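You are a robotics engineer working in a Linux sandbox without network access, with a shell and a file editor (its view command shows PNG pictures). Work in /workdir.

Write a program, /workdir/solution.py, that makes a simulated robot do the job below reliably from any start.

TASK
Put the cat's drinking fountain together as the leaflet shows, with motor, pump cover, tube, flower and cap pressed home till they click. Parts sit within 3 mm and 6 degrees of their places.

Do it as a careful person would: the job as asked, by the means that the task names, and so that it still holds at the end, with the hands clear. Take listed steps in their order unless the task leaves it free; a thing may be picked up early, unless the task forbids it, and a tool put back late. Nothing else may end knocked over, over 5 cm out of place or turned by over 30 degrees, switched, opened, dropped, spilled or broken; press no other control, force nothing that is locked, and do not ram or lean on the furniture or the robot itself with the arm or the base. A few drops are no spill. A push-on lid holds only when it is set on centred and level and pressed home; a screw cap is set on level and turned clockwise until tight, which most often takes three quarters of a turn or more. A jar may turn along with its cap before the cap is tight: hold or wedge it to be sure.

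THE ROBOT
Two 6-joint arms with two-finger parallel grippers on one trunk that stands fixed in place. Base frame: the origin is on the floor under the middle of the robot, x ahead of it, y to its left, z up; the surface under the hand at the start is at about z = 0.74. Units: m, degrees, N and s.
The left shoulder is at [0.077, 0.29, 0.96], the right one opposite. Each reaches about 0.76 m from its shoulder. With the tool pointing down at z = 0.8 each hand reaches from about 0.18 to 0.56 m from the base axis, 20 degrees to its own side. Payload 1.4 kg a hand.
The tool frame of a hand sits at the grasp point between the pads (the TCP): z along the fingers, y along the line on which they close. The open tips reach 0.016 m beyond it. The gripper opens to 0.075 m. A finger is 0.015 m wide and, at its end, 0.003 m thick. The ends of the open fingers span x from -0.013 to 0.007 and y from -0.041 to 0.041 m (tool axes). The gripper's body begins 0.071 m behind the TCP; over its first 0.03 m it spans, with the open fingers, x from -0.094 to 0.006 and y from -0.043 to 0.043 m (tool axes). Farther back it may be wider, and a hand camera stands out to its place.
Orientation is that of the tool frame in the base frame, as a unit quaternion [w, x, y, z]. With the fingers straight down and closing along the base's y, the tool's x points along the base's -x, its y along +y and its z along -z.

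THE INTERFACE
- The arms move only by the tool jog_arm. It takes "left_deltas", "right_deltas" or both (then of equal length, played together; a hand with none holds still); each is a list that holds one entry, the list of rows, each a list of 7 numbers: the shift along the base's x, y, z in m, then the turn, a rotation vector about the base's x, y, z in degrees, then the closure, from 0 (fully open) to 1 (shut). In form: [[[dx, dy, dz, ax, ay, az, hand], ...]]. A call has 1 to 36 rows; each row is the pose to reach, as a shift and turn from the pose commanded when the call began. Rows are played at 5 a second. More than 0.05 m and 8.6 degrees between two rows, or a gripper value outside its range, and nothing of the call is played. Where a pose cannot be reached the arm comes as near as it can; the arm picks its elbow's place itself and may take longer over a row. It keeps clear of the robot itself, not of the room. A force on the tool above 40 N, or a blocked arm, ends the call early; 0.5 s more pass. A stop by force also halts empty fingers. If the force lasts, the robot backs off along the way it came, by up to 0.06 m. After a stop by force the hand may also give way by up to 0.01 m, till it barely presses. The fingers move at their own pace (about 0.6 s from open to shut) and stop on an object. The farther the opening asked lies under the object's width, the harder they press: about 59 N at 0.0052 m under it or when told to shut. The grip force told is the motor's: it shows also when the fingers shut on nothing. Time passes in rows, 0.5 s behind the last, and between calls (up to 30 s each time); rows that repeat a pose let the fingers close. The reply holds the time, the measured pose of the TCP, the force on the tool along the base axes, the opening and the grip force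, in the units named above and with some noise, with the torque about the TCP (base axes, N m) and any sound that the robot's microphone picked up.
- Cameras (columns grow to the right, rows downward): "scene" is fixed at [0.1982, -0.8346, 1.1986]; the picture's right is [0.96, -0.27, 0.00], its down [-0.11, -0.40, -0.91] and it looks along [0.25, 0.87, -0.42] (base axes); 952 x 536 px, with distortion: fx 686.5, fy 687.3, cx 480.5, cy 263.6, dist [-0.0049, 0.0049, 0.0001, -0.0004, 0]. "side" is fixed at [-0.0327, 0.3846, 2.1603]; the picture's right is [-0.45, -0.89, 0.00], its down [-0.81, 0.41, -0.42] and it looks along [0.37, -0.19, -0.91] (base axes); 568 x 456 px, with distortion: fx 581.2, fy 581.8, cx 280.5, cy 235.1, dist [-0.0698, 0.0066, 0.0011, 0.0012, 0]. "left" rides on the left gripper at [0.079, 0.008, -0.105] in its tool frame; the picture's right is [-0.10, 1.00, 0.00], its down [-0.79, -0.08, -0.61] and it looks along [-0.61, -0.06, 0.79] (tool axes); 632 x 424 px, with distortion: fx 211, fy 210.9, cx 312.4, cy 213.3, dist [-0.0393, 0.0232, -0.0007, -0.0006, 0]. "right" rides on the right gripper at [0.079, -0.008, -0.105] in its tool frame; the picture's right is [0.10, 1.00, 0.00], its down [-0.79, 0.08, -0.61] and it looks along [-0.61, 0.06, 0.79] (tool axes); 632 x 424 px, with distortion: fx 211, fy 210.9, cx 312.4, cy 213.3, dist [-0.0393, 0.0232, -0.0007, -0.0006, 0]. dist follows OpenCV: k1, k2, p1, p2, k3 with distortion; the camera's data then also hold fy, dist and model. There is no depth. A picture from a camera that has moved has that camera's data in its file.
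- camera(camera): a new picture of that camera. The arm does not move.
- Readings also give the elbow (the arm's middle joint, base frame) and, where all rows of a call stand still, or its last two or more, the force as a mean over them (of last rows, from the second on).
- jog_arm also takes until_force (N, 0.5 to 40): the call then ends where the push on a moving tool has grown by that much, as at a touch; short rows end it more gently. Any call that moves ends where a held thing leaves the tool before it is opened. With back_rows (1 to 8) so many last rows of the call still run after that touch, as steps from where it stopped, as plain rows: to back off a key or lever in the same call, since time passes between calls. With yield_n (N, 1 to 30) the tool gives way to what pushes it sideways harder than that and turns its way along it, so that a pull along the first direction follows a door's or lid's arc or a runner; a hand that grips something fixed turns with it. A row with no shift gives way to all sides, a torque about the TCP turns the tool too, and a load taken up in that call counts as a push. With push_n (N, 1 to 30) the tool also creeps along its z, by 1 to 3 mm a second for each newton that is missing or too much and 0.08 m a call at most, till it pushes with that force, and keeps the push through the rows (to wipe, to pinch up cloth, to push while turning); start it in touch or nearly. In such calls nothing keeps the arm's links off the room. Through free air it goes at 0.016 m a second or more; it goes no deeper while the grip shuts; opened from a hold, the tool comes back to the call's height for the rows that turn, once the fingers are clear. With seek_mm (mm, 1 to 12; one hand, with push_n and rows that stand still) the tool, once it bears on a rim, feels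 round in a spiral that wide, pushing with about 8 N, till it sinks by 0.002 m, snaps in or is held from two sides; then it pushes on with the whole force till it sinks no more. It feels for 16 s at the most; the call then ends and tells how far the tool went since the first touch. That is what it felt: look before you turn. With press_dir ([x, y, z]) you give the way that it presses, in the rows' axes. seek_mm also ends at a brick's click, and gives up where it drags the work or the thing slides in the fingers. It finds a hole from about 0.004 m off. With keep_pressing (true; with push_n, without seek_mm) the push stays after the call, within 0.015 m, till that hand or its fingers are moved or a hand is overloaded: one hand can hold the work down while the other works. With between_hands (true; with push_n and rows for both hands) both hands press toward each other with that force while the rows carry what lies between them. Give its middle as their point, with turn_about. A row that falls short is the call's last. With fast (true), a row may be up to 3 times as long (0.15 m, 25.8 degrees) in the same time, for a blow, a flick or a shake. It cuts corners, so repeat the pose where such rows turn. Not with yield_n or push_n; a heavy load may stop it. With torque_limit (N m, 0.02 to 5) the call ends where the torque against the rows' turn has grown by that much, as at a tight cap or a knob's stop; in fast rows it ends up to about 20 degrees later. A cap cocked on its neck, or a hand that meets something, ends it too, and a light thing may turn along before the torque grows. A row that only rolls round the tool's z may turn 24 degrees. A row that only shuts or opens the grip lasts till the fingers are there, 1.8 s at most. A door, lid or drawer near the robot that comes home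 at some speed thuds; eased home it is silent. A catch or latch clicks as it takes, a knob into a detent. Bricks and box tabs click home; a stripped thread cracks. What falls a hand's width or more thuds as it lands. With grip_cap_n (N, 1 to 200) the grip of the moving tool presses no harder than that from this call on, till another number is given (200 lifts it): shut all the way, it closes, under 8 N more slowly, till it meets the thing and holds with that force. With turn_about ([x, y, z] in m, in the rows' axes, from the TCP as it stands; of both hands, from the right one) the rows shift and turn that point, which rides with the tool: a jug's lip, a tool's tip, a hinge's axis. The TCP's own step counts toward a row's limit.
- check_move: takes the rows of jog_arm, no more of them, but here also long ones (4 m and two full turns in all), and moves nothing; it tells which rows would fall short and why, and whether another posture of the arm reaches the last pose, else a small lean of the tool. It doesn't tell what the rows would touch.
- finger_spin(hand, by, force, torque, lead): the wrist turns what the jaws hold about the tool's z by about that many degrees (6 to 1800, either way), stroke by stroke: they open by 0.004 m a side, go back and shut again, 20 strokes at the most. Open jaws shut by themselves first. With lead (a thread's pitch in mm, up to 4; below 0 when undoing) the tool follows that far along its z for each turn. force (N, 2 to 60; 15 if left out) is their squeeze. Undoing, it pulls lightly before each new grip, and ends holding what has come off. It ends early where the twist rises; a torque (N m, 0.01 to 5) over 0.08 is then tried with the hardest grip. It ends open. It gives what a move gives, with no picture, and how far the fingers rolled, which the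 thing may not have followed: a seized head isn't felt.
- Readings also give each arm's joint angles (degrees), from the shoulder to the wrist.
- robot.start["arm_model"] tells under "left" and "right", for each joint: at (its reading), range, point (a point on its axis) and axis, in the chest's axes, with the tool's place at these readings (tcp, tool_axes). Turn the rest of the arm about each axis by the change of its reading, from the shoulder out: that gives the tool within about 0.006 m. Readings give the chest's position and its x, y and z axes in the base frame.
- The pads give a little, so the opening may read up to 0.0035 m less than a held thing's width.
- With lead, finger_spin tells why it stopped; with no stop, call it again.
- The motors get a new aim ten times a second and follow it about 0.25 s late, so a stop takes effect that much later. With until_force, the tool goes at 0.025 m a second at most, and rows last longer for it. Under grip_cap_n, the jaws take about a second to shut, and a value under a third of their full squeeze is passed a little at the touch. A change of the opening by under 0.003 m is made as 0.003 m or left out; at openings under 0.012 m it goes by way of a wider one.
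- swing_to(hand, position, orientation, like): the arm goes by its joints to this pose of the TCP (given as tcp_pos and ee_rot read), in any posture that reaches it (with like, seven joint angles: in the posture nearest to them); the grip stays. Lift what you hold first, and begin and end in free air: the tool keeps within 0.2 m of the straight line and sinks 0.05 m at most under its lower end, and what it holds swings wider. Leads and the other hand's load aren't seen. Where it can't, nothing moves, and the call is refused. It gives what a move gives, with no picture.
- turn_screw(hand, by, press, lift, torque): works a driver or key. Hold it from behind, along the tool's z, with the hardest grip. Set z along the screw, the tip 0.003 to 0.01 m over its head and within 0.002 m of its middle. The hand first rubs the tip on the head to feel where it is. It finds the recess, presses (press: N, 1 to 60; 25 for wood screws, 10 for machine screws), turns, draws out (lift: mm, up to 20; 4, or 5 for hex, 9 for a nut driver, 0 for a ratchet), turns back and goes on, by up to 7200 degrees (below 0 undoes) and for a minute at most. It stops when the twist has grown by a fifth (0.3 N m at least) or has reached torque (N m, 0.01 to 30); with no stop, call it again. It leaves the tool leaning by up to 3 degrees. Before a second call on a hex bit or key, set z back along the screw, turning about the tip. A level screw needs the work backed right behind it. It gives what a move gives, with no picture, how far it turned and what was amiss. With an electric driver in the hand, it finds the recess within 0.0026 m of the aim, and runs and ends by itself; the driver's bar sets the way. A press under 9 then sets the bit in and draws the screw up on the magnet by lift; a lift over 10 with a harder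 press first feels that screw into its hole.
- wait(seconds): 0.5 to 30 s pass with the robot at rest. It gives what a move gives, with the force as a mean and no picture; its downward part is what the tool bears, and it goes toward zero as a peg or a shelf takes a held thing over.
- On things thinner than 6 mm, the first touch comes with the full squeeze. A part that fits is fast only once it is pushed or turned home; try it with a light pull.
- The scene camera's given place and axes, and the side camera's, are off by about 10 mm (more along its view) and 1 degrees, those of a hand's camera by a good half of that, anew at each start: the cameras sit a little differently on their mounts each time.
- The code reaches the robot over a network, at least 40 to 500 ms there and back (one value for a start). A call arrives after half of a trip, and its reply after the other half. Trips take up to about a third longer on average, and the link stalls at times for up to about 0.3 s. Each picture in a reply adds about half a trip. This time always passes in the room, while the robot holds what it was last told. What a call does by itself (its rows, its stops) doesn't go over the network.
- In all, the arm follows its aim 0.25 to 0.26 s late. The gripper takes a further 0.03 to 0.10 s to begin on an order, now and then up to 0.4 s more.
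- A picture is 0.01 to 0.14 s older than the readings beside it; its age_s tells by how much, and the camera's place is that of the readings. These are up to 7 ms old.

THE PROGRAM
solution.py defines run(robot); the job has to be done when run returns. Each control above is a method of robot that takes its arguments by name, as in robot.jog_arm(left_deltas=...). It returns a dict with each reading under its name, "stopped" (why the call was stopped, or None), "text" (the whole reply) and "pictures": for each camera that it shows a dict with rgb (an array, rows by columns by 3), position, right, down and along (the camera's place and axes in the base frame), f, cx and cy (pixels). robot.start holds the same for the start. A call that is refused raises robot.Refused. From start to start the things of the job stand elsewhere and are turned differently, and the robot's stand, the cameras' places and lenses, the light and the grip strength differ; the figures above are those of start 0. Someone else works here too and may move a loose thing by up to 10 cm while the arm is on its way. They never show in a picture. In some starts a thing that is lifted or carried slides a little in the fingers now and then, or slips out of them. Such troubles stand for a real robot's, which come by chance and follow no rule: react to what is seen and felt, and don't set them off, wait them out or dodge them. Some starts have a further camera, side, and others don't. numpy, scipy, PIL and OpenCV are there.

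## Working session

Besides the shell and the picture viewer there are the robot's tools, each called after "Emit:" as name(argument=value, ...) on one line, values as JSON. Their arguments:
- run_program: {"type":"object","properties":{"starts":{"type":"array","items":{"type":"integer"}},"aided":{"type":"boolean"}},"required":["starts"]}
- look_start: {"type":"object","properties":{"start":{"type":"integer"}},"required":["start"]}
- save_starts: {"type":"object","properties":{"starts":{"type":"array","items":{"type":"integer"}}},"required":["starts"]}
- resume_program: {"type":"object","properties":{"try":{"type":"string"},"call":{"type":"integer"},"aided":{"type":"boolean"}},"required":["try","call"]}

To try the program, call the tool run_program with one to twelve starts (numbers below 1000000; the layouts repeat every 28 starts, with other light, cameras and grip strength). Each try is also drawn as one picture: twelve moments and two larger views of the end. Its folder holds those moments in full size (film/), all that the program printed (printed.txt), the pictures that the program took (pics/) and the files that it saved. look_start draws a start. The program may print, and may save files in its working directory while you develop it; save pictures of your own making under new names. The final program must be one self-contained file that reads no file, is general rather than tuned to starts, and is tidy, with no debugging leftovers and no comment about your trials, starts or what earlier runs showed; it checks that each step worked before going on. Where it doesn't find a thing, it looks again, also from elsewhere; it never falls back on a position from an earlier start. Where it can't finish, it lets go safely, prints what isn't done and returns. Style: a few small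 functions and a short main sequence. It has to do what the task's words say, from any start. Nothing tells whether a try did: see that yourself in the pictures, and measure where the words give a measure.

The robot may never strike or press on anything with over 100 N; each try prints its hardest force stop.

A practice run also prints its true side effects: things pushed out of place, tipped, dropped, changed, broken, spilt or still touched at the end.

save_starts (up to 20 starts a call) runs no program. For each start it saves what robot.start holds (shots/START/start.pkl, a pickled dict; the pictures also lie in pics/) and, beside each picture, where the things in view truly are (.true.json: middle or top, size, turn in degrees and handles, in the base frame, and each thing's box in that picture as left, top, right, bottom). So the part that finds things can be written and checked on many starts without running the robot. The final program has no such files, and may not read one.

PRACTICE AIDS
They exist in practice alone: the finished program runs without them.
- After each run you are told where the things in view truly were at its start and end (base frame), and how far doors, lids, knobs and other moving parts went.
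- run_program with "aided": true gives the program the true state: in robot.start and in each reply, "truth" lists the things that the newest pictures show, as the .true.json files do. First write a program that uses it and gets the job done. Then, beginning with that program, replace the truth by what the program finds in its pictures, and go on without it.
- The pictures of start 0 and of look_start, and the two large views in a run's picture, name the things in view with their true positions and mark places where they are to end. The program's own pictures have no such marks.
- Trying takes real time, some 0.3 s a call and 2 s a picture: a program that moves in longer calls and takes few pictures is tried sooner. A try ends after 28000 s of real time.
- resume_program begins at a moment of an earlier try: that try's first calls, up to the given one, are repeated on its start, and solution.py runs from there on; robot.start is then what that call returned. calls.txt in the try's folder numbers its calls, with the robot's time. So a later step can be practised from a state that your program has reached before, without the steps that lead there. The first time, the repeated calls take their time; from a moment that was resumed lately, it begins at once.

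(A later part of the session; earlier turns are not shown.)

```bash
cd /workdir; ls; ls src dev; wc -l src/*
```

```text
dev
layouts.pkl
ov.py
ov2.py
pics
runs
shots
solution.py
src
src_bak1
src_bak2
src_bak3
src_bak4
start0
v
dev:
__pycache__
aa.py
ba.pkl
ba.py
ba_im.pkl
baapply.py
c1.py
c2.py
c3.py
c4.py
c5.py
c6.py
c7.py
cam0.pkl
cam1.pkl
cam10.pkl
cam11.pkl
cam2.pkl
cam3.pkl
cam4.pkl
cam5.pkl
cam6.pkl
cam7.pkl
cam8.pkl
cam9.pkl
cl.py
cmd.pkl
col.pkl
cr.py
cr2.py
cr3.py
cs.py
d1.py
d2.py
ds
dsl.py
e1.pkl
e1.py
e2.pkl
e2.py
e3.pkl
e4.pkl
e5.pkl
e6.pkl
e7.pkl
ed.py
el.py
ev.pkl
ev.py
exp.py
f1.py
ff.py
ff2.py
fing.pkl
fountain.py
g1.pkl
g1.py
g2.py
g3.py
hd.py
hd2.py
k2.py
kin.py
kp.pkl
kp.py
kp2.py
kp3.py
kp4.py
lab.py
lf.py
lg.py
mkds.py
mo.py
mo2.py
mo3.py
mock.py
mock.txt
mod.py
ms.pkl
ms.py
ms2.py
mv.py
o1.txt
o2.txt
oor.py
p
p.out
pr.py
pr2.py
pr3.py
pr4.py
pr5.py
pr6.py
pr7.py
pr8.py
press.pkl
probe7.py
probe8.py
prof.pkl
prof.py
prof2.py
q
rb.py
rect.py
replay.py
s0.pkl
s1.pkl
s10.pkl
s11.pkl
s2.pkl
s3.pkl
s4.pkl
s5.pkl
s6.pkl
s7.pkl
s8.pkl
s9.pkl
sh2.py
sh3.py
sh4.py
sh5.py
sheet.py
show.py
sl.py
st.py
stub.py
sv.py
svb.py
t1.py
t10.py
t11.py
t12.py
t13.py
t14.py
t15.py
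t2.py
t3.py
t4.py
t5.py
t6.py
t7.py
t8.py
t9.py
tf.py
tj.py
tj2.py
tj_012_start12.pkl
tj_012_start17.pkl
tm.py
tm2.py
tz.py
vis.py
w1.py
w2.py
w3.pkl
w3.py
w4.py
watch.pkl
wrap.py

src:
a_geometry.py
b_parts.py
c_view.py
d_find.py
e_arm.py
f_survey.py
g_clear.py
h_world.py
i_plan.py
j_act.py
k_main.py
  101 src/a_geometry.py
  240 src/b_parts.py
  200 src/c_view.py
  109 src/d_find.py
  203 src/e_arm.py
   60 src/f_survey.py
  110 src/g_clear.py
  156 src/h_world.py
  217 src/i_plan.py
  362 src/j_act.py
  117 src/k_main.py
 1875 total
```

```bash
cd /workdir/src; cat a_geometry.py b_parts.py
```

```text
"""Put the cat's drinking fountain together, step by step as its leaflet shows.

The hand cameras find each part by colour and outline. The arms' readings are some millimetres
off, so every grasp and every insertion is aimed from pictures that show the part together with
the fingers or with its seat. Lengths are in millimetres and poses are 4 x 4 matrices.
"""
import re
from collections import namedtuple
from contextlib import suppress
from dataclasses import dataclass
from functools import cache
from itertools import product

import cv2
import numpy as np
from numpy.linalg import inv, norm
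from scipy import ndimage
from scipy.optimize import least_squares
from scipy.spatial.distance import cdist
from scipy.spatial.transform import Rotation

TABLE = 740.0


class Trouble(Exception):
    """A step did not work."""


class Blocked(Trouble):
    """A hand has met something on its way."""


class Moved(Trouble):
    """A thing is elsewhere than was planned for."""


# ---------------------------------------------------------------- poses

def shift(x=0.0, y=0.0, z=0.0):
    pose = np.eye(4)
    pose[:3, 3] = x, y, z
    return pose


def turn(axis, degrees):
    """The turn about an axis ('x', 'y' or 'z'), or one for each of many angles."""
    angle = np.radians(degrees)
    i, j = {'x': (1, 2), 'y': (2, 0), 'z': (0, 1)}[axis]
    pose = np.tile(np.eye(4), np.shape(angle) + (1, 1))
    pose[..., i, i] = pose[..., j, j] = np.cos(angle)
    pose[..., j, i], pose[..., i, j] = np.sin(angle), -np.sin(angle)
    return pose


def twist(step):
    """The pose that is shifted by step[:3] and turned by step[3:] (a rotation vector, degrees)."""
    pose = shift(*step[:3])
    pose[:3, :3] = Rotation.from_rotvec(step[3:], degrees=True).as_matrix()
    return pose


def step_between(start, end):
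    """The shift and the turn (a rotation vector, degrees) that lead from one pose to another."""
    rotation = Rotation.from_matrix(end[:3, :3] @ start[:3, :3].T)
    return np.r_[end[:3, 3] - start[:3, 3], rotation.as_rotvec(degrees=True)]


def shifted(poses, by):
    poses = np.array(poses)
    poses[..., :3, 3] += by
    return poses


def raised(poses, by):
    return shifted(poses, [0, 0, by])


def stepped(pose, step):
    """The pose after a shift and a turn about its own origin, both in the base frame."""
    result = shifted(pose, step[:3])
    result[:3, :3] = twist(step)[:3, :3] @ pose[:3, :3]
    return result


def apply(pose, points):
    return points @ np.swapaxes(pose[..., :3, :3], -1, -2) + (pose[:3, 3] if pose.ndim == 2 else pose[..., None, :3, 3])


def unit(vectors):
    return vectors / (norm(vectors, axis=-1, keepdims=True) + 1e-12)


def angle_of(y, x):
    return np.degrees(np.arctan2(y, x))


def pointing(heading, lean):
    """The tool's orientation: fingers down, leaning forward along a heading, closing level."""
    return turn('z', heading) @ turn('y', 180.0 - np.asarray(lean))


# ---------------------------------------------------------------- the parts

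# How a picture changes from inside an edge to outside it (brightness and two hues), on a rim's near and far side.
EITHER, DARKER, LIGHTER, WARMER = (0, 0, 0), (-1, 0, 0), (1, 0, 0), (-.2, 1, 1)
FOOT, TOP, RIDGE, HOLLOW = (EITHER, EITHER), (DARKER, EITHER), (DARKER, DARKER), (LIGHTER, LIGHTER)
# A solid is a ring or a square frame; a rim is an edge that shows in pictures, or a ring of so many dots.
Solid = namedtuple('Solid', 'colour inner outer low high x y square', defaults=(0, 0, False))
Rim = namedtuple('Rim', 'radius height sides x y shape dots', defaults=(0, 0, 'round', 0))


@dataclass(frozen=True, eq=False)
class Kind:
    name: str
    solids: list
    rims: list
    width: float = 0        # across the place where it is gripped
    grip: float = 0         # how far over its foot the fingertips stay
    mouth: float = 0        # height of its foot over the table when it meets its seat
    home: float = 0         # the same when it is home
    proud: float = 4.5      # how far over that it may seem to be once it has gone in
    drop: float = 0         # how far over that it is let go, where the fingers have no room
    seats: tuple = ((0, 0),)
    faces: tuple = ()       # if it clicks home: the heights at which fingertips can press on it, with their opening
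    turns: tuple = (0,)     # turns about the upright that colour alone does not tell apart
    tilts: tuple = (0,)     # how it rests on the table: as it is laid out, then as it may after a fall
    under: float = 0        # how far over the table the fingertips stay when it is upside down

    @property
    def radius(self):
        return max(solid.outer for solid in self.solids)

    @property
    def height(self):
        return max(solid.high for solid in self.solids)

    @property
    def square(self):
        return self.solids[0].square

    @property
    def clicks(self):
        return bool(self.faces)


CORNERS = ((38, 38), (-38, 38), (-38, -38), (38, -38))
BASIN = Kind(
    'basin',
    [Solid('teal', 75.8, 79.5, 0, 69.5, square=True), Solid('teal', 0, 79.5, 0, 8, square=True),
     Solid('teal', 20.6, 24.5, 7, 14.3), Solid('teal', 14.9, 17.9, 7, 16.3, 50), Solid('teal', 0, 2.9, 7, 48, -50)],
    [Rim(79.5, 1.9, FOOT, shape='square'), Rim(77.42, 68.51, (LIGHTER, WARMER), shape='bead'),
     Rim(21.42, 12.76, HOLLOW), Rim(24.4, 14.62, RIDGE), Rim(24.43, 7.99, HOLLOW), Rim(19.96, 8.51, RIDGE),
     Rim(14.7, 16.7, HOLLOW, 50), Rim(17.91, 16.66, RIDGE, 50), Rim(17.21, 7.44, HOLLOW, 50), Rim(14.55, 8.11, RIDGE, 50),
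     Rim(2.38, 49.41, RIDGE, -50)],
    width=4, grip=50, turns=(0, 90, 180, 270))
MOTOR = Kind(
    'motor', [Solid('black', 6.9, 19.78, 0, 24), Solid('black', 6.9, 16.5, 23, 30)],
    [Rim(19.53, .38, HOLLOW), Rim(19.83, 23.53, (EITHER, LIGHTER)), Rim(16.4, 28.96, (DARKER, LIGHTER)), Rim(6.83, 29.16, HOLLOW)],
    width=40, grip=12, mouth=14.5, home=8, faces=((29.5, 20),), tilts=(0, 90, 180), under=12)
ROTOR = Kind(
    'rotor', [Solid('pale', 0, 11.34, 16.5, 29), Solid('black', 0, 6.04, 0, 17)],
    [Rim(6.02, .23, HOLLOW), Rim(11.48, 18.04, RIDGE), Rim(11.5, 28.74, RIDGE, shape='blades')],
    width=23, grip=20, mouth=38, home=20.5, turns=(0, 15, 30), tilts=(0, 74, 180), under=4)
COVER = Kind(
    'pump cover', [Solid('grey', 0, 19.87, 0, 22), Solid('grey', 3.2, 5.85, 21, 34)],
    [Rim(19.88, -.06, FOOT), Rim(19.8, 21.37, TOP), Rim(5.88, 22.05, HOLLOW), Rim(5.85, 32.96, TOP), Rim(3.15, 34.11, HOLLOW)],
    width=40, grip=8, mouth=49.5, home=32, faces=((22, 22),), tilts=(0, 90, 139), under=18)
SLEEVE = Kind(
    'sleeve', [Solid('blue', 20.6, 27.92, 0, 32)],
    [Rim(28.01, .31, FOOT), Rim(27.82, 31.69, TOP), Rim(20.59, 31.92, HOLLOW)],
    width=56, grip=17, mouth=54, home=14.8, tilts=(0, 90))
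TUBE = Kind(
    'tube', [Solid('pale', 6.3, 9.01, 2, 76), Solid('white', 6.3, 14, 0, 3)],
    [Rim(13.93, .7, RIDGE), Rim(14.07, 2.87, RIDGE), Rim(8.88, 75.14, TOP), Rim(6.06, 76.16, HOLLOW), Rim(7.2, 0, FOOT)],
    width=18, grip=50, mouth=66, home=54, faces=((3, 22.5), (76, 10)), tilts=(94, 0))
CARTRIDGE = Kind(
    'cartridge', [Solid('beige', 0, 13.95, 0, 42)],
    [Rim(13.94, 1.09, FOOT), Rim(13.67, 41.09, TOP)],
    width=28, grip=32, mouth=16.3, home=8, proud=5.5, seats=((50, 0),), tilts=(0, 90, 180), under=15)
FLOAT = Kind(
    'float', [Solid('red', 3.6, 12.77, 0, 18)],
    [Rim(12.77, .02, FOOT), Rim(12.78, 17.52, TOP), Rim(3.5, 17.83, HOLLOW)],
    width=26, grip=8, mouth=48, home=8, drop=25, seats=((-50, 0),), tilts=(0, 90))
HOLDER = Kind(
    'filter holder',
    [Solid('pale', 70.5, 75.4, 0, 18, square=True), Solid('white', 75, 80, 10.5, 13, square=True),
     Solid('white', 0, 75, 0, 3, square=True), Solid('white', 10, 14, 2, 26.6)]
    + [Solid('white', 21.6, 24.5, 2, 7, x, y) for x, y in CORNERS],
    [Rim(80.21, 13.2, FOOT, shape='square'), Rim(75.54, 18.34, RIDGE, shape='square'), Rim(70.6, 18.35, HOLLOW, shape='square'),
     Rim(9.9, 26.56, HOLLOW), Rim(13.93, 26.19, TOP), Rim(13.67, 2.47, HOLLOW)]
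    + [rim._replace(x=x, y=y) for x, y in CORNERS
       for rim in (Rim(21.61, 7.43, HOLLOW), Rim(24.64, 7.37, RIDGE), Rim(14.99, 2.64, HOLLOW, dots=8))],
    width=28, grip=10, mouth=130, home=59)
FILTER = Kind(
    'filter', [Solid('white', 0, 17.8, 0, 16.7), Solid('green', 0, 20.6, 0, 16.6)],
    [Rim(20.55, .73, FOOT), Rim(20.52, 16.56, TOP), Rim(17.8, 16.46, RIDGE)],
    width=42, grip=7, mouth=66.5, home=62, seats=CORNERS, tilts=(0, 90, 180), under=4)
DISH = Kind(
    'dish',
    [Solid('grey', 78, 80, 0, 21, square=True), Solid('grey', 0, 80, 0, 17.7, square=True),
     Solid('grey', 10, 13.97, 17, 35)],
    [Rim(79.86, 20.43, FOOT, shape='square'), Rim(79.84, .01, FOOT, shape='square'), Rim(10.02, 35.22, HOLLOW), Rim(13.94, 34.58, TOP),
     Rim(50.14, 17.35, HOLLOW, dots=16), Rim(62.17, 17.33, HOLLOW, dots=24)],
    width=28, grip=21, mouth=116, home=72.7, proud=1.7)
FLOWER = Kind(
    'flower', [Solid('white', 0, 26.5, 15, 18.6), Solid('white', 0, 13.24, 0, 16), Solid('white', 0, 5.35, 18, 26.7)],
    [Rim(27.98, 18.29, FOOT, shape='petals'), Rim(5.51, 26.4, TOP), Rim(5.42, 18.85, HOLLOW)],
    width=11, grip=20, mouth=130, home=117.6, proud=6.3, faces=((18.6, 17),), turns=(0, 15, 30),
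    tilts=(0, 47, 180), under=13)
CAP = Kind(
    'cap', [Solid('yellow', 0, 10.75, 0, 15.5)],
    [Rim(10.71, .19, FOOT), Rim(10.68, 15.37, TOP)],
    width=22, grip=4.5, mouth=144, home=136, faces=((15.5, 4),), tilts=(0, 90, 180), under=4)
STEPS = [MOTOR, ROTOR, COVER, SLEEVE, TUBE, CARTRIDGE, FLOAT, HOLDER] + [FILTER] * 4 + [DISH, FLOWER, CAP]


@dataclass(eq=False)
class Thing:
    kind: Kind
    pose: np.ndarray        # of the middle of its foot, z along its axis
    failed: tuple = ()      # the arms and the tool's orientations with which it could not be taken
    fallen: bool = False    # whether it was lost and found again, and so may lie any way up
    misses: int = 0         # how many pictures in a row should have shown it and did not

    @property
    def middle(self):
        return apply(self.pose, np.array([0, 0, self.kind.height / 2]))

    @property
    def tilt(self):
        return min(self.kind.tilts, key=lambda tilt: abs(np.cos(np.radians(tilt)) - self.pose[2, 2]))

    @property
    def lying(self):
        return 0 < self.tilt < 180

    @property
    def upturned(self):
        return self.tilt > 120

    def edges(self, eye):
        """Its edges, in its own frame, for an eye there: points, directions along and outward, sides."""
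        pieces = ([rim_points(rim, eye) for rim in self.kind.rims if rim.shape != 'blades' or not self.tilt]
                  + [flank_points(solid, eye) for solid in self.kind.solids])
        points, along, outward, sides = map(np.concatenate, zip(*pieces))
        return points, along, outward, sides * (self.pose[2, 2] > .6)


def spread(solid, flat):
    """How far points (x, y) lie from a solid's axis, in its own sense: round or square."""
    x, y = flat[..., 0] - solid.x, flat[..., 1] - solid.y
    return np.maximum(abs(x), abs(y)) if solid.square else np.hypot(x, y)


def outside(solid, points):
    """How far points (in the thing's frame) lie outside a solid, taken without its hole."""
    return np.maximum(spread(solid, points) - solid.outer, abs(points[..., 2] - (solid.low + solid.high) / 2)
                      - (solid.high - solid.low) / 2)


def resting(kind, tilt=0):
    """The pose of a part that rests on the table with its middle over the origin."""
    pose = turn('y', tilt) @ shift(z=-kind.height / 2)
    corners = np.array([(solid.outer, 0, z) for solid in kind.solids for z in (solid.low, solid.high)])
    return raised(pose, TABLE - apply(pose, corners)[:, 2].min())


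def hits(solid, points, eye, slack):
    """Which lines of sight from the points to the eye pass through the solid, shrunk by slack."""
    way = eye - points
    way = np.where(abs(way) < 1e-6, 1e-6, way)
    reach = solid.outer - slack
    a = ([solid.x - reach, solid.y - reach, solid.low + slack] - points) / way
    b = ([solid.x + reach, solid.y + reach, solid.high - slack] - points) / way
    first, last = np.maximum(np.minimum(a, b).max(1), 0), np.minimum(np.maximum(a, b).min(1), 1)
    nearest = (([solid.x, solid.y] - points[:, :2]) * way[:, :2]).sum(1) / (way[:, :2] ** 2).sum(1)
    at_first, at_last, at_nearest = (spread(solid, points + way * t[:, None])
                                     for t in (first, last, np.clip(nearest, first, last)))
    inside_hole = np.maximum(at_first, at_last) < solid.inner + slack if solid.inner else False
    return (last > first) & (solid.square | (at_nearest < reach)) & ~np.asarray(inside_hole)


def rim_points(rim, eye):
    """Points along a rim with their outward directions."""
    radius, spacing = rim.radius, 2.5
    if rim.shape in ('square', 'bead'):
        along = np.arange(10 - radius, radius - 9, spacing)
        outward, sides = np.tile([1.0, 0, 0], (len(along), 1)), 4
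        points = np.c_[np.full(len(along), radius), along, 0 * along]
    elif rim.shape == 'petals':
        arc = np.radians(np.arange(-40, 41, 16))
        outward, sides = np.c_[np.cos(arc), np.sin(arc), 0 * arc], 8
        points = 10 * outward + [radius - 10, 0, 0]
    elif rim.shape == 'blades':
        along, face = np.tile([5.5, 7, 8.5, 10], 2), np.repeat([1.0, -1], 4)
        outward, sides = np.c_[0 * face, face, 0 * face], 8
        points = np.c_[along, .7 * face, 0 * face]
    elif rim.dots:
        arc = np.radians(np.arange(0, 360 * (norm(eye) < (400 if rim.dots > 8 else 260)), 60))
        outward, sides = np.c_[np.cos(arc), np.sin(arc), 0 * arc], rim.dots
        points = (2 if rim.dots > 8 else 1.4) * outward + [radius, 0, 0]
    else:
        outward, sides = np.array([[1.0, 0, 0]]), max(12, int(2 * np.pi * radius / spacing))
        points = radius * outward
    turns = turn('z', (np.arange(sides) + (rim.shape == 'petals') / 2) * 360 / sides)
    points = apply(turns, points).reshape(-1, 3) + [rim.x, rim.y, rim.height]
    outward = apply(turns, outward).reshape(-1, 3)
    along = np.cross([0, 0, 1], outward)
    if rim.shape == 'bead':
        upward = unit(np.cross(along, eye - points))
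        points = points + 1.8 * upward * np.sign(upward[:, 2:])
    near = (outward * (eye - points)).sum(1, keepdims=True) > 0
    return points, along, outward, np.where(near, *rim.sides)


def flank_points(solid, eye):
    """Points along the two lines where a round solid's wall turns away from the eye."""
    toward = eye[:2] - [solid.x, solid.y]
    heights = np.arange(solid.low + 2.5, solid.high - 1, 1.8)
    if solid.square or norm(toward) < 1.2 * solid.outer or len(heights) < 4:
        heights = heights[:0]
    spread_by = np.arccos(min(1, solid.outer / (norm(toward) + 1e-9)))
    arc = np.repeat(np.arctan2(toward[1], toward[0]) + np.array([spread_by, -spread_by]), len(heights))
    outward = np.c_[np.cos(arc), np.sin(arc), 0 * arc]
    points = solid.outer * outward + np.c_[solid.x + 0 * arc, solid.y + 0 * arc, np.tile(heights, 2)]
    return points, 0 * points + [0, 0, 1], outward, 0 * points


def hidden(points, eye, things, owner=None):
    """Which points the things hide from the eye."""
    behind = np.zeros(len(points), bool)
    rays = unit(points - eye)
    for thing in things:
        near = norm(np.cross(rays, thing.middle - eye), axis=1) < 1.5 * thing.kind.radius + thing.kind.height / 2
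        if near.any():
            frame = inv(thing.pose)
            for solid in thing.kind.solids:
                behind[near] |= hits(solid, apply(frame, points[near]), apply(frame, eye), .6 if thing is owner else -.5)
    return behind
```

```bash
cd /workdir/src; cat c_view.py d_find.py
```

```text
# ---------------------------------------------------------------- pictures

# The two edges of a finger that its camera sees against the room (tool axes, y from the pad).
FINGER_OUTER = np.array([(5.6, 2.4, 15.8), (5.7, 5.4, -.3), (5.8, 7.4, -11.6), (5.9, 12.9, -25.1),
                         (5.9, 18.7, -38.8), (5.9, 22.3, -47.7)])
FINGER_INNER = np.array([(6, .3, 16), (-5, 0, 15.7), (-13.2, .1, 7.1), (-18.5, .1, .8), (-31.3, 1, -13),
                         (-41.1, 1.6, -24)])
FINGER_ROOT = np.array([(7, 0, -68), (7, 23, -53), (7, 23, -68), (-94, 0, -68), (-94, 8, -68)])
PALM = np.array([(x, y, z) for x in (8, -90) for y in (-50, 50) for z in (-64, -110)])
TONES = np.float32([(1 / 3, .82, .47), (1 / 3, 0, -.94), (1 / 3, -.82, .47)])     # to brightness and two hues


def both_fingers(points, opening):
    points = points + [0, opening / 2, 0]
    return [points, points * [1, -1, 1]]


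@dataclass(eq=False)
class Fingers:
    pose: np.ndarray
    opening: float

    def edges(self, eye):
        pieces = []
        for line, outward in ((FINGER_OUTER, 1), (FINGER_INNER, -1)):
            for points, sign in zip(both_fingers(line, self.opening), (outward, -outward)):
                along = np.diff(points, axis=0)
                pieces += [(points[:-1] + share * along, unit(along), 0 * along + [0, sign, 0], 0 * along + LIGHTER)
                           for share in (.1, .3, .5, .7, .9)]
        return map(np.concatenate, zip(*pieces))


def sample(image, pixels, how=cv2.INTER_LINEAR):
    """An image's values at pixels (an array of rows of them)."""
    pixels = np.clip(pixels, -9, 9999).astype(np.float32)
    if not pixels.size:
        return np.zeros(pixels.shape[:2] + image.shape[2:], image.dtype)
    return cv2.remap(image, pixels, None, how, borderMode=cv2.BORDER_REPLICATE)


def contrast(before, after, side):
    """How strong the edges between two samples are; nothing where they change the wrong way."""
    change = after - before
    return np.sqrt(np.einsum('...i,...i', change, change)) * (np.einsum('...i,...i', change, np.float32(side)) >= 0)


def outline_mask(shape, pixel_sets):
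    mask = np.zeros(shape[:2], np.uint8)
    for pixels in pixel_sets:
        cv2.fillConvexPoly(mask, cv2.convexHull(np.round(np.clip(pixels, -9999, 9999)).astype(np.int32)), 1)
    return mask


class View:
    """A hand camera's picture, with the best guess of where the tool truly was."""

    def __init__(self, picture, tool, mount):
        self.tool, self.mount = tool, mount
        self.focal = np.array([picture['f'], picture.get('fy', picture['f'])])
        self.centre = np.array([picture['cx'], picture['cy']])
        self.lens = np.array(picture.get('dist', [0] * 5), float)
        self.rgb = np.asarray(picture['rgb'], np.float32)
        self.smooth = cv2.GaussianBlur(self.rgb @ TONES / self.rgb.mean(), (0, 0), .6)
        self.clear = np.pad(np.ones(np.subtract(self.rgb.shape[:2], 6), np.uint8), 3)

    def blank_out(self, tool, opening):
        """Leaves out the part of the picture that a gripper covers."""
        covers = both_fingers(np.r_[FINGER_OUTER, FINGER_INNER, FINGER_ROOT], opening) + [PALM]
        mask = outline_mask(self.rgb.shape, [self.project(apply(tool, points)) for points in covers])
        self.clear[cv2.dilate(mask, np.ones((5, 5), np.uint8)) > 0] = 0

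    @property
    def eye(self):
        return apply(self.tool, self.mount[:3, 3])

    def project(self, points):
        points = apply(inv(self.tool @ self.mount), points)
        depth = np.maximum(points[..., 2], .3 * np.hypot(points[..., 0], points[..., 1]) + 1e-6)
        x, y = points[..., 0] / depth, points[..., 1] / depth
        k1, k2, p1, p2, k3 = self.lens
        r = x * x + y * y
        stretch = 1 + r * (k1 + r * (k2 + r * k3))
        bent = [x * stretch + 2 * p1 * x * y + p2 * (r + 2 * x * x), y * stretch + 2 * p2 * x * y + p1 * (r + 2 * y * y)]
        return np.stack(bent, -1) * self.focal + self.centre

    def shows(self, points):
        return sample(self.clear, self.project(points)[None], cv2.INTER_NEAREST)[0] > 0

    def find_edges(self, pixels, normals, side, reach):
        """How far along their normals the picture's edges lie from the pixels, and how sure each is."""
        steps = np.arange(-reach - 1, reach + 1.1, .5)
        lines = pixels[:, None] + normals[:, None] * steps[:, None]
        beside = (normals[:, ::-1] * [1, -1])[:, None]
        profile = sum(sample(self.smooth, lines + k * beside, cv2.INTER_CUBIC) for k in (-1, 0, 1)) / 3
        strength = contrast(profile[:, :-2], profile[:, 2:], side[:, None])
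        low, middle, high, steps = strength[:, :-2], strength[:, 1:-1], strength[:, 2:], steps[2:-2]
        score = (middle >= np.maximum(low, high)) * np.minimum(middle, .15) * np.exp(-(steps / reach) ** 2)
        best = np.arange(len(pixels)), score.argmax(1)
        low, middle, high = low[best], middle[best], high[best]
        offset = steps[best[1]] + np.clip(.25 * (low - high) / np.minimum(low - 2 * middle + high, -1e-9), -.25, .25)
        return offset, np.clip((middle - .012) / .05, 0, 1) * (score[best] > 0)


# ---------------------------------------------------------------- fitting outlines to a picture

# Things that move as one: the frame of their freedom, and how far they may be off in it (mm, degrees).
Body = namedtuple('Body', 'things frame doubt')
Edges = namedtuple('Edges', 'points normals side weight')
Match = namedtuple('Match', 'count share')


def visible_edges(view, thing, scene):
    points, along, outward, side = thing.edges(apply(inv(thing.pose), view.eye))
    keep = view.shows(apply(thing.pose, points))
    keep[keep] = ~hidden(apply(thing.pose, points[keep]), view.eye, scene, thing)
    at, ahead, outside = view.project(apply(thing.pose, np.array([points, points + .1 * along, points + .1 * outward])))
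    normals = unit(ahead - at)[:, ::-1] * [1, -1]
    normals *= np.where(((outside - at) * normals).sum(1) < 0, -1, 1)[:, None]
    return Edges(points[keep], normals[keep], side[keep], np.minimum(6 * norm(ahead - at, axis=1), 1.5)[keep])


def gather(edges, things):
    """The edges of several things as one set, in the base frame."""
    placed = [edges[thing]._replace(points=apply(thing.pose, edges[thing].points)) for thing in things]
    return Edges(*map(np.concatenate, zip(*placed)))


def best_shift(view, edges, frame, doubt):
    """The shift in a frame, within two and a half times the doubt, that lays the edges best on the picture's."""
    points, normals, side, _ = (values[::len(edges.points) // 160 + 1] for values in edges)
    if len(points) < 8 or max(doubt) < 1.5:
        return np.zeros(3)
    spacing = max(1.2 if min(doubt) < 1.5 else 2.0, max(doubt) / 16)
    counts = [int(2.5 * value / spacing) * (value >= 1.5) for value in doubt]
    shifts = spacing * np.stack(np.meshgrid(*[np.arange(-n, n + 1) for n in counts]), -1).reshape(-1, 3)
    pixels = view.project(points + (shifts @ frame[:3, :3].T)[:, None])
    across, along = (np.minimum(contrast(sample(view.smooth, pixels - 1.5 * way), sample(view.smooth, pixels + 1.5 * way), sign), .3)
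                     for way, sign in ((normals, side), (normals[:, ::-1] * [1, -1], EITHER)))
    score = (across - .7 * along).mean(1) - .001 * ((shifts / np.maximum(doubt, 1.5)) ** 2).sum(1)
    return shifts[score.argmax()]


def fit(view, bodies, scene, tool_doubt=(0,) * 6, search=True):
    """Moves the bodies and the view's tool till the outlines lie on the picture's edges.

    Tells for each thing how many of its edge points should show, and which share of them does.
    """
    things = list(dict.fromkeys(thing for body in bodies for thing in body.things))
    bodies = [Body(things, view.tool, tool_doubt)] + bodies
    doubt = np.maximum([body.doubt for body in bodies], 1e-3)
    moved = np.zeros(doubt.shape)

    def move(index, step):
        moved[index] += step
        frame = bodies[index].frame
        motion = frame @ twist(step) @ inv(frame)
        if index == 0:
            view.tool = inv(motion) @ view.tool
        else:
            for thing in bodies[index].things:
                thing.pose = motion @ thing.pose

    edges = {thing: visible_edges(view, thing, scene) for thing in things}
    if search:
        for index, body in enumerate(bodies):
            move(index, np.r_[best_shift(view, gather(edges, body.things), body.frame, doubt[index, :3]), 0, 0, 0])
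        edges = {thing: visible_edges(view, thing, scene) for thing in things}
    owner = np.repeat(np.arange(len(things)), [len(edges[thing].side) for thing in things])
    if len(owner) == 0:
        return dict.fromkeys(things, Match(0, 0))
    members = [np.isin(owner, [things.index(thing) for thing in body.things])[:, None] for body in bodies]
    for reach in (4, 3, 2, 1.5, 1.5):
        points, normals, side, worth = gather(edges, things)
        pixels = view.project(points)
        offset, sure = view.find_edges(pixels, normals, side, reach)
        slope = ((view.project(points + .01 * np.eye(3)[:, None]) - pixels) * normals).sum(-1).T / .01
        effect = np.hstack([member * np.c_[slope @ body.frame[:3, :3],
                                           np.radians(np.cross(points - body.frame[:3, 3], slope) @ body.frame[:3, :3])]
                            for member, body in zip(members, bodies)])
        steps, firmness = np.zeros(doubt.size), doubt.ravel() ** -2
        for _ in range(3):
            weight = worth * sure / (1 + ((offset - effect @ steps) * 3 / reach) ** 2)
            steps = np.linalg.solve(effect.T * weight @ effect + np.diag(firmness),
                                    effect.T @ (weight * offset) - firmness * moved.ravel())
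        for index, step in enumerate(steps.reshape(-1, 6)):
            move(index, step)
    met = sure * (abs(offset) < .8)
    return {thing: Match((owner == k).sum(), met[owner == k].sum() / max(1, (owner == k).sum()))
            for k, thing in enumerate(things)}


def true_mount(picture, tool, opening):
    """Where a camera sits on its gripper, from where it shows the fingers."""
    camera = shift(*1000 * np.array(picture['position']))
    camera[:3, :3] = Rotation.from_matrix(np.transpose([picture[key] for key in ('right', 'down', 'along')])).as_matrix()
    view, fingers = View(picture, tool, inv(tool) @ camera), Fingers(tool, opening)
    match = fit(view, [Body([fingers], camera, (7, 7, 14, .5, .5, .5))], [])[fingers]
    return inv(fingers.pose) @ camera, match.share


# ---------------------------------------------------------------- finding parts by colour

# Warmth, tint and brightness (logarithms, against the table's wood): from, to.
COLOURS = {
    'wood': ((-.1, .09), (-.035, .035), (-.8, .4)),
    'teal': ((-.7, -.36), (-.18, -.02), (-.9, .5)),
    'blue': ((-1.1, -.46), (.07, .3), (-1.3, .2)),
    'red': ((-.02, .6), (.2, .8), (-1.6, 0)),
    'yellow': ((.1, .8), (-.7, -.18), (-.6, .7)),
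    'green': ((-.4, .03), (-.7, -.09), (-1.1, .3)),
    'beige': ((-.23, -.12), (-.03, .02), (-.1, .6)),
    'white': ((-.42, -.22), (0, .09), (.05, 1)),
    'grey': ((-.44, -.27), (.02, .1), (-.42, .22)),
    'pale': ((-.42, -.2), (0, .09), (-.5, 1)),
    'black': ((-.46, -.15), (-.01, .11), (-1.8, -.45))}
CELL = 4.0
GRID = np.stack(np.meshgrid(np.arange(120, 930, CELL), np.arange(-780, 780, CELL), [TABLE], indexing='ij'), -1)[:, :, 0]

Sighting = namedtuple('Sighting', 'thing view quality')


def shades(view):
    """The picture in warmth, tint and brightness against the table's wood."""
    red, green, blue = np.log(cv2.GaussianBlur(view.rgb, (0, 0), .7) + 8).transpose(2, 0, 1)
    image = np.dstack([(red - blue) / 2, (red + blue) / 2 - green, green])
    points = GRID[::3, 45:-45:3].reshape(-1, 3)
    values = sample(image, view.project(points)[None])[0]
    wood = view.shows(points) & (values[:, 0] > .26) & (values[:, 2] > 3.9)
    return image - np.median(values[wood], 0) if wood.any() else image


def likeness(image, colour):
    excess = [np.maximum(low - channel, channel - high) / soft
              for channel, (low, high), soft in zip(cv2.split(image), COLOURS[colour], (.05, .03, .2))]
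    return np.clip(1 - np.maximum.reduce(excess), 0, 1)


def plan_view(view, image, level):
    """The image laid out over the grid at a level, and where it is seen well."""
    points = (GRID + [0, 0, level - TABLE]).astype(np.float32)
    near = norm(points - view.eye, axis=-1) < 580
    pixels = np.zeros(near.shape + (2,), np.float32)
    pixels[near] = view.project(points[near])
    return sample(image, pixels), sample(view.clear, pixels, cv2.INTER_NEAREST)


def bare_wood(view, image):
    values, seen = plan_view(view, image, TABLE)
    return likeness(values, 'wood') * seen


def stencils(kind, pose, level):
    """Averaging masks for a level cut through a resting part: its face, a band round that, the table round it."""
    count = int((1.42 * kind.radius + kind.height / 2 + 12) / CELL)
    steps = CELL * np.arange(-count, count + 1)
    points = apply(inv(pose), np.stack(np.meshgrid(steps, steps, [level], indexing='ij'), -1)[:, :, 0])
    face = kind.solids[0]
    away = outside(face, points)
    hole = (spread(face, points) < face.inner) & (abs(pose[2, 2]) > .9) & (not face.square)
    return [np.float32(mask / mask.sum()) for mask in ((away < 0) & ~hole, (away >= 0) & (away < 4), (away > 4) & (away < 12))]


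def candidates(view, image, wood, kind, tilt):
    """Poses where the picture has a patch of the part's colour, shape and size on the wood, best first."""
    face, rest, lying = kind.solids[0], resting(kind, tilt), 0 < tilt < 180
    ends = apply(rest, lattice([0], [0], [face.low, face.high]))[:, 2]
    level = ends.mean() if lying else ends.max() - (6 if kind is ROTOR else 1.5)
    values, seen = plan_view(view, image, level)
    colour, green = (likeness(values, name) * seen for name in (face.colour, 'green'))
    if kind is BASIN:
        colour *= likeness(plan_view(view, image, TABLE + 2)[0], face.colour)
    poses = turn('z', np.arange(0, 180, 12) if lying else np.arange(0, 90, 7.5) if kind.square else [0]) @ rest
    masks = [stencils(kind, pose, level) for pose in poses]
    scores = np.array([cv2.filter2D(colour, -1, inside - around, borderType=cv2.BORDER_CONSTANT)
                       for inside, _, around in masks])
    best, found = scores.max(0), []
    for i, j in np.argwhere((best > .25) & (best == cv2.dilate(best, np.ones((9, 9))))):
        k = scores[:, i, j].argmax()
        _, band, around = masks[k]
        score = best[i, j] * min(1, (cv2.getRectSubPix(wood, around.shape, (float(j), float(i))) * around).sum() / .4)
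        if kind is FILTER:
            score *= min(1, (cv2.getRectSubPix(green, band.shape, (float(j), float(i))) * band).sum() / .25)
        if score > .25:
            found.append((shift(*GRID[i, j, :2]) @ poses[k], score))
    return sorted(found, key=lambda entry: -entry[1])[:1 + len(kind.seats)]


def on_table(thing, doubt, lift=.2, tilt=.1, spin=4):
    """A thing's freedom where it rests on the table."""
    return Body([thing], shift(*thing.middle), (doubt, doubt, lift, tilt, tilt, spin))


def sightings(view, sought):
    """All places where the picture may show the sought parts (kind, tilt), each fitted and rated."""
    image, found = shades(view), []
    wood = bare_wood(view, image)
    for kind, tilt in sought:
        for pose, score in candidates(view, image, wood, kind, tilt):
            middle, lying = Thing(kind, pose).middle, Thing(kind, pose).lying
            for angle in (0, 180) if lying else kind.turns:
                thing = Thing(kind, shift(*middle) @ turn('z', angle) @ shift(*-middle) @ pose)
                for _ in range(2 * kind.square):
                    fit(view, [on_table(thing, 8, 1.4, 1, 8)], [thing])
                match = fit(view, [on_table(thing, 6 if lying else 3, 5, 2, 8)], [thing], search=False)[thing]
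                if match.count > 15:
                    found.append(Sighting(thing, view, score * match.share ** 2))
    return found
```

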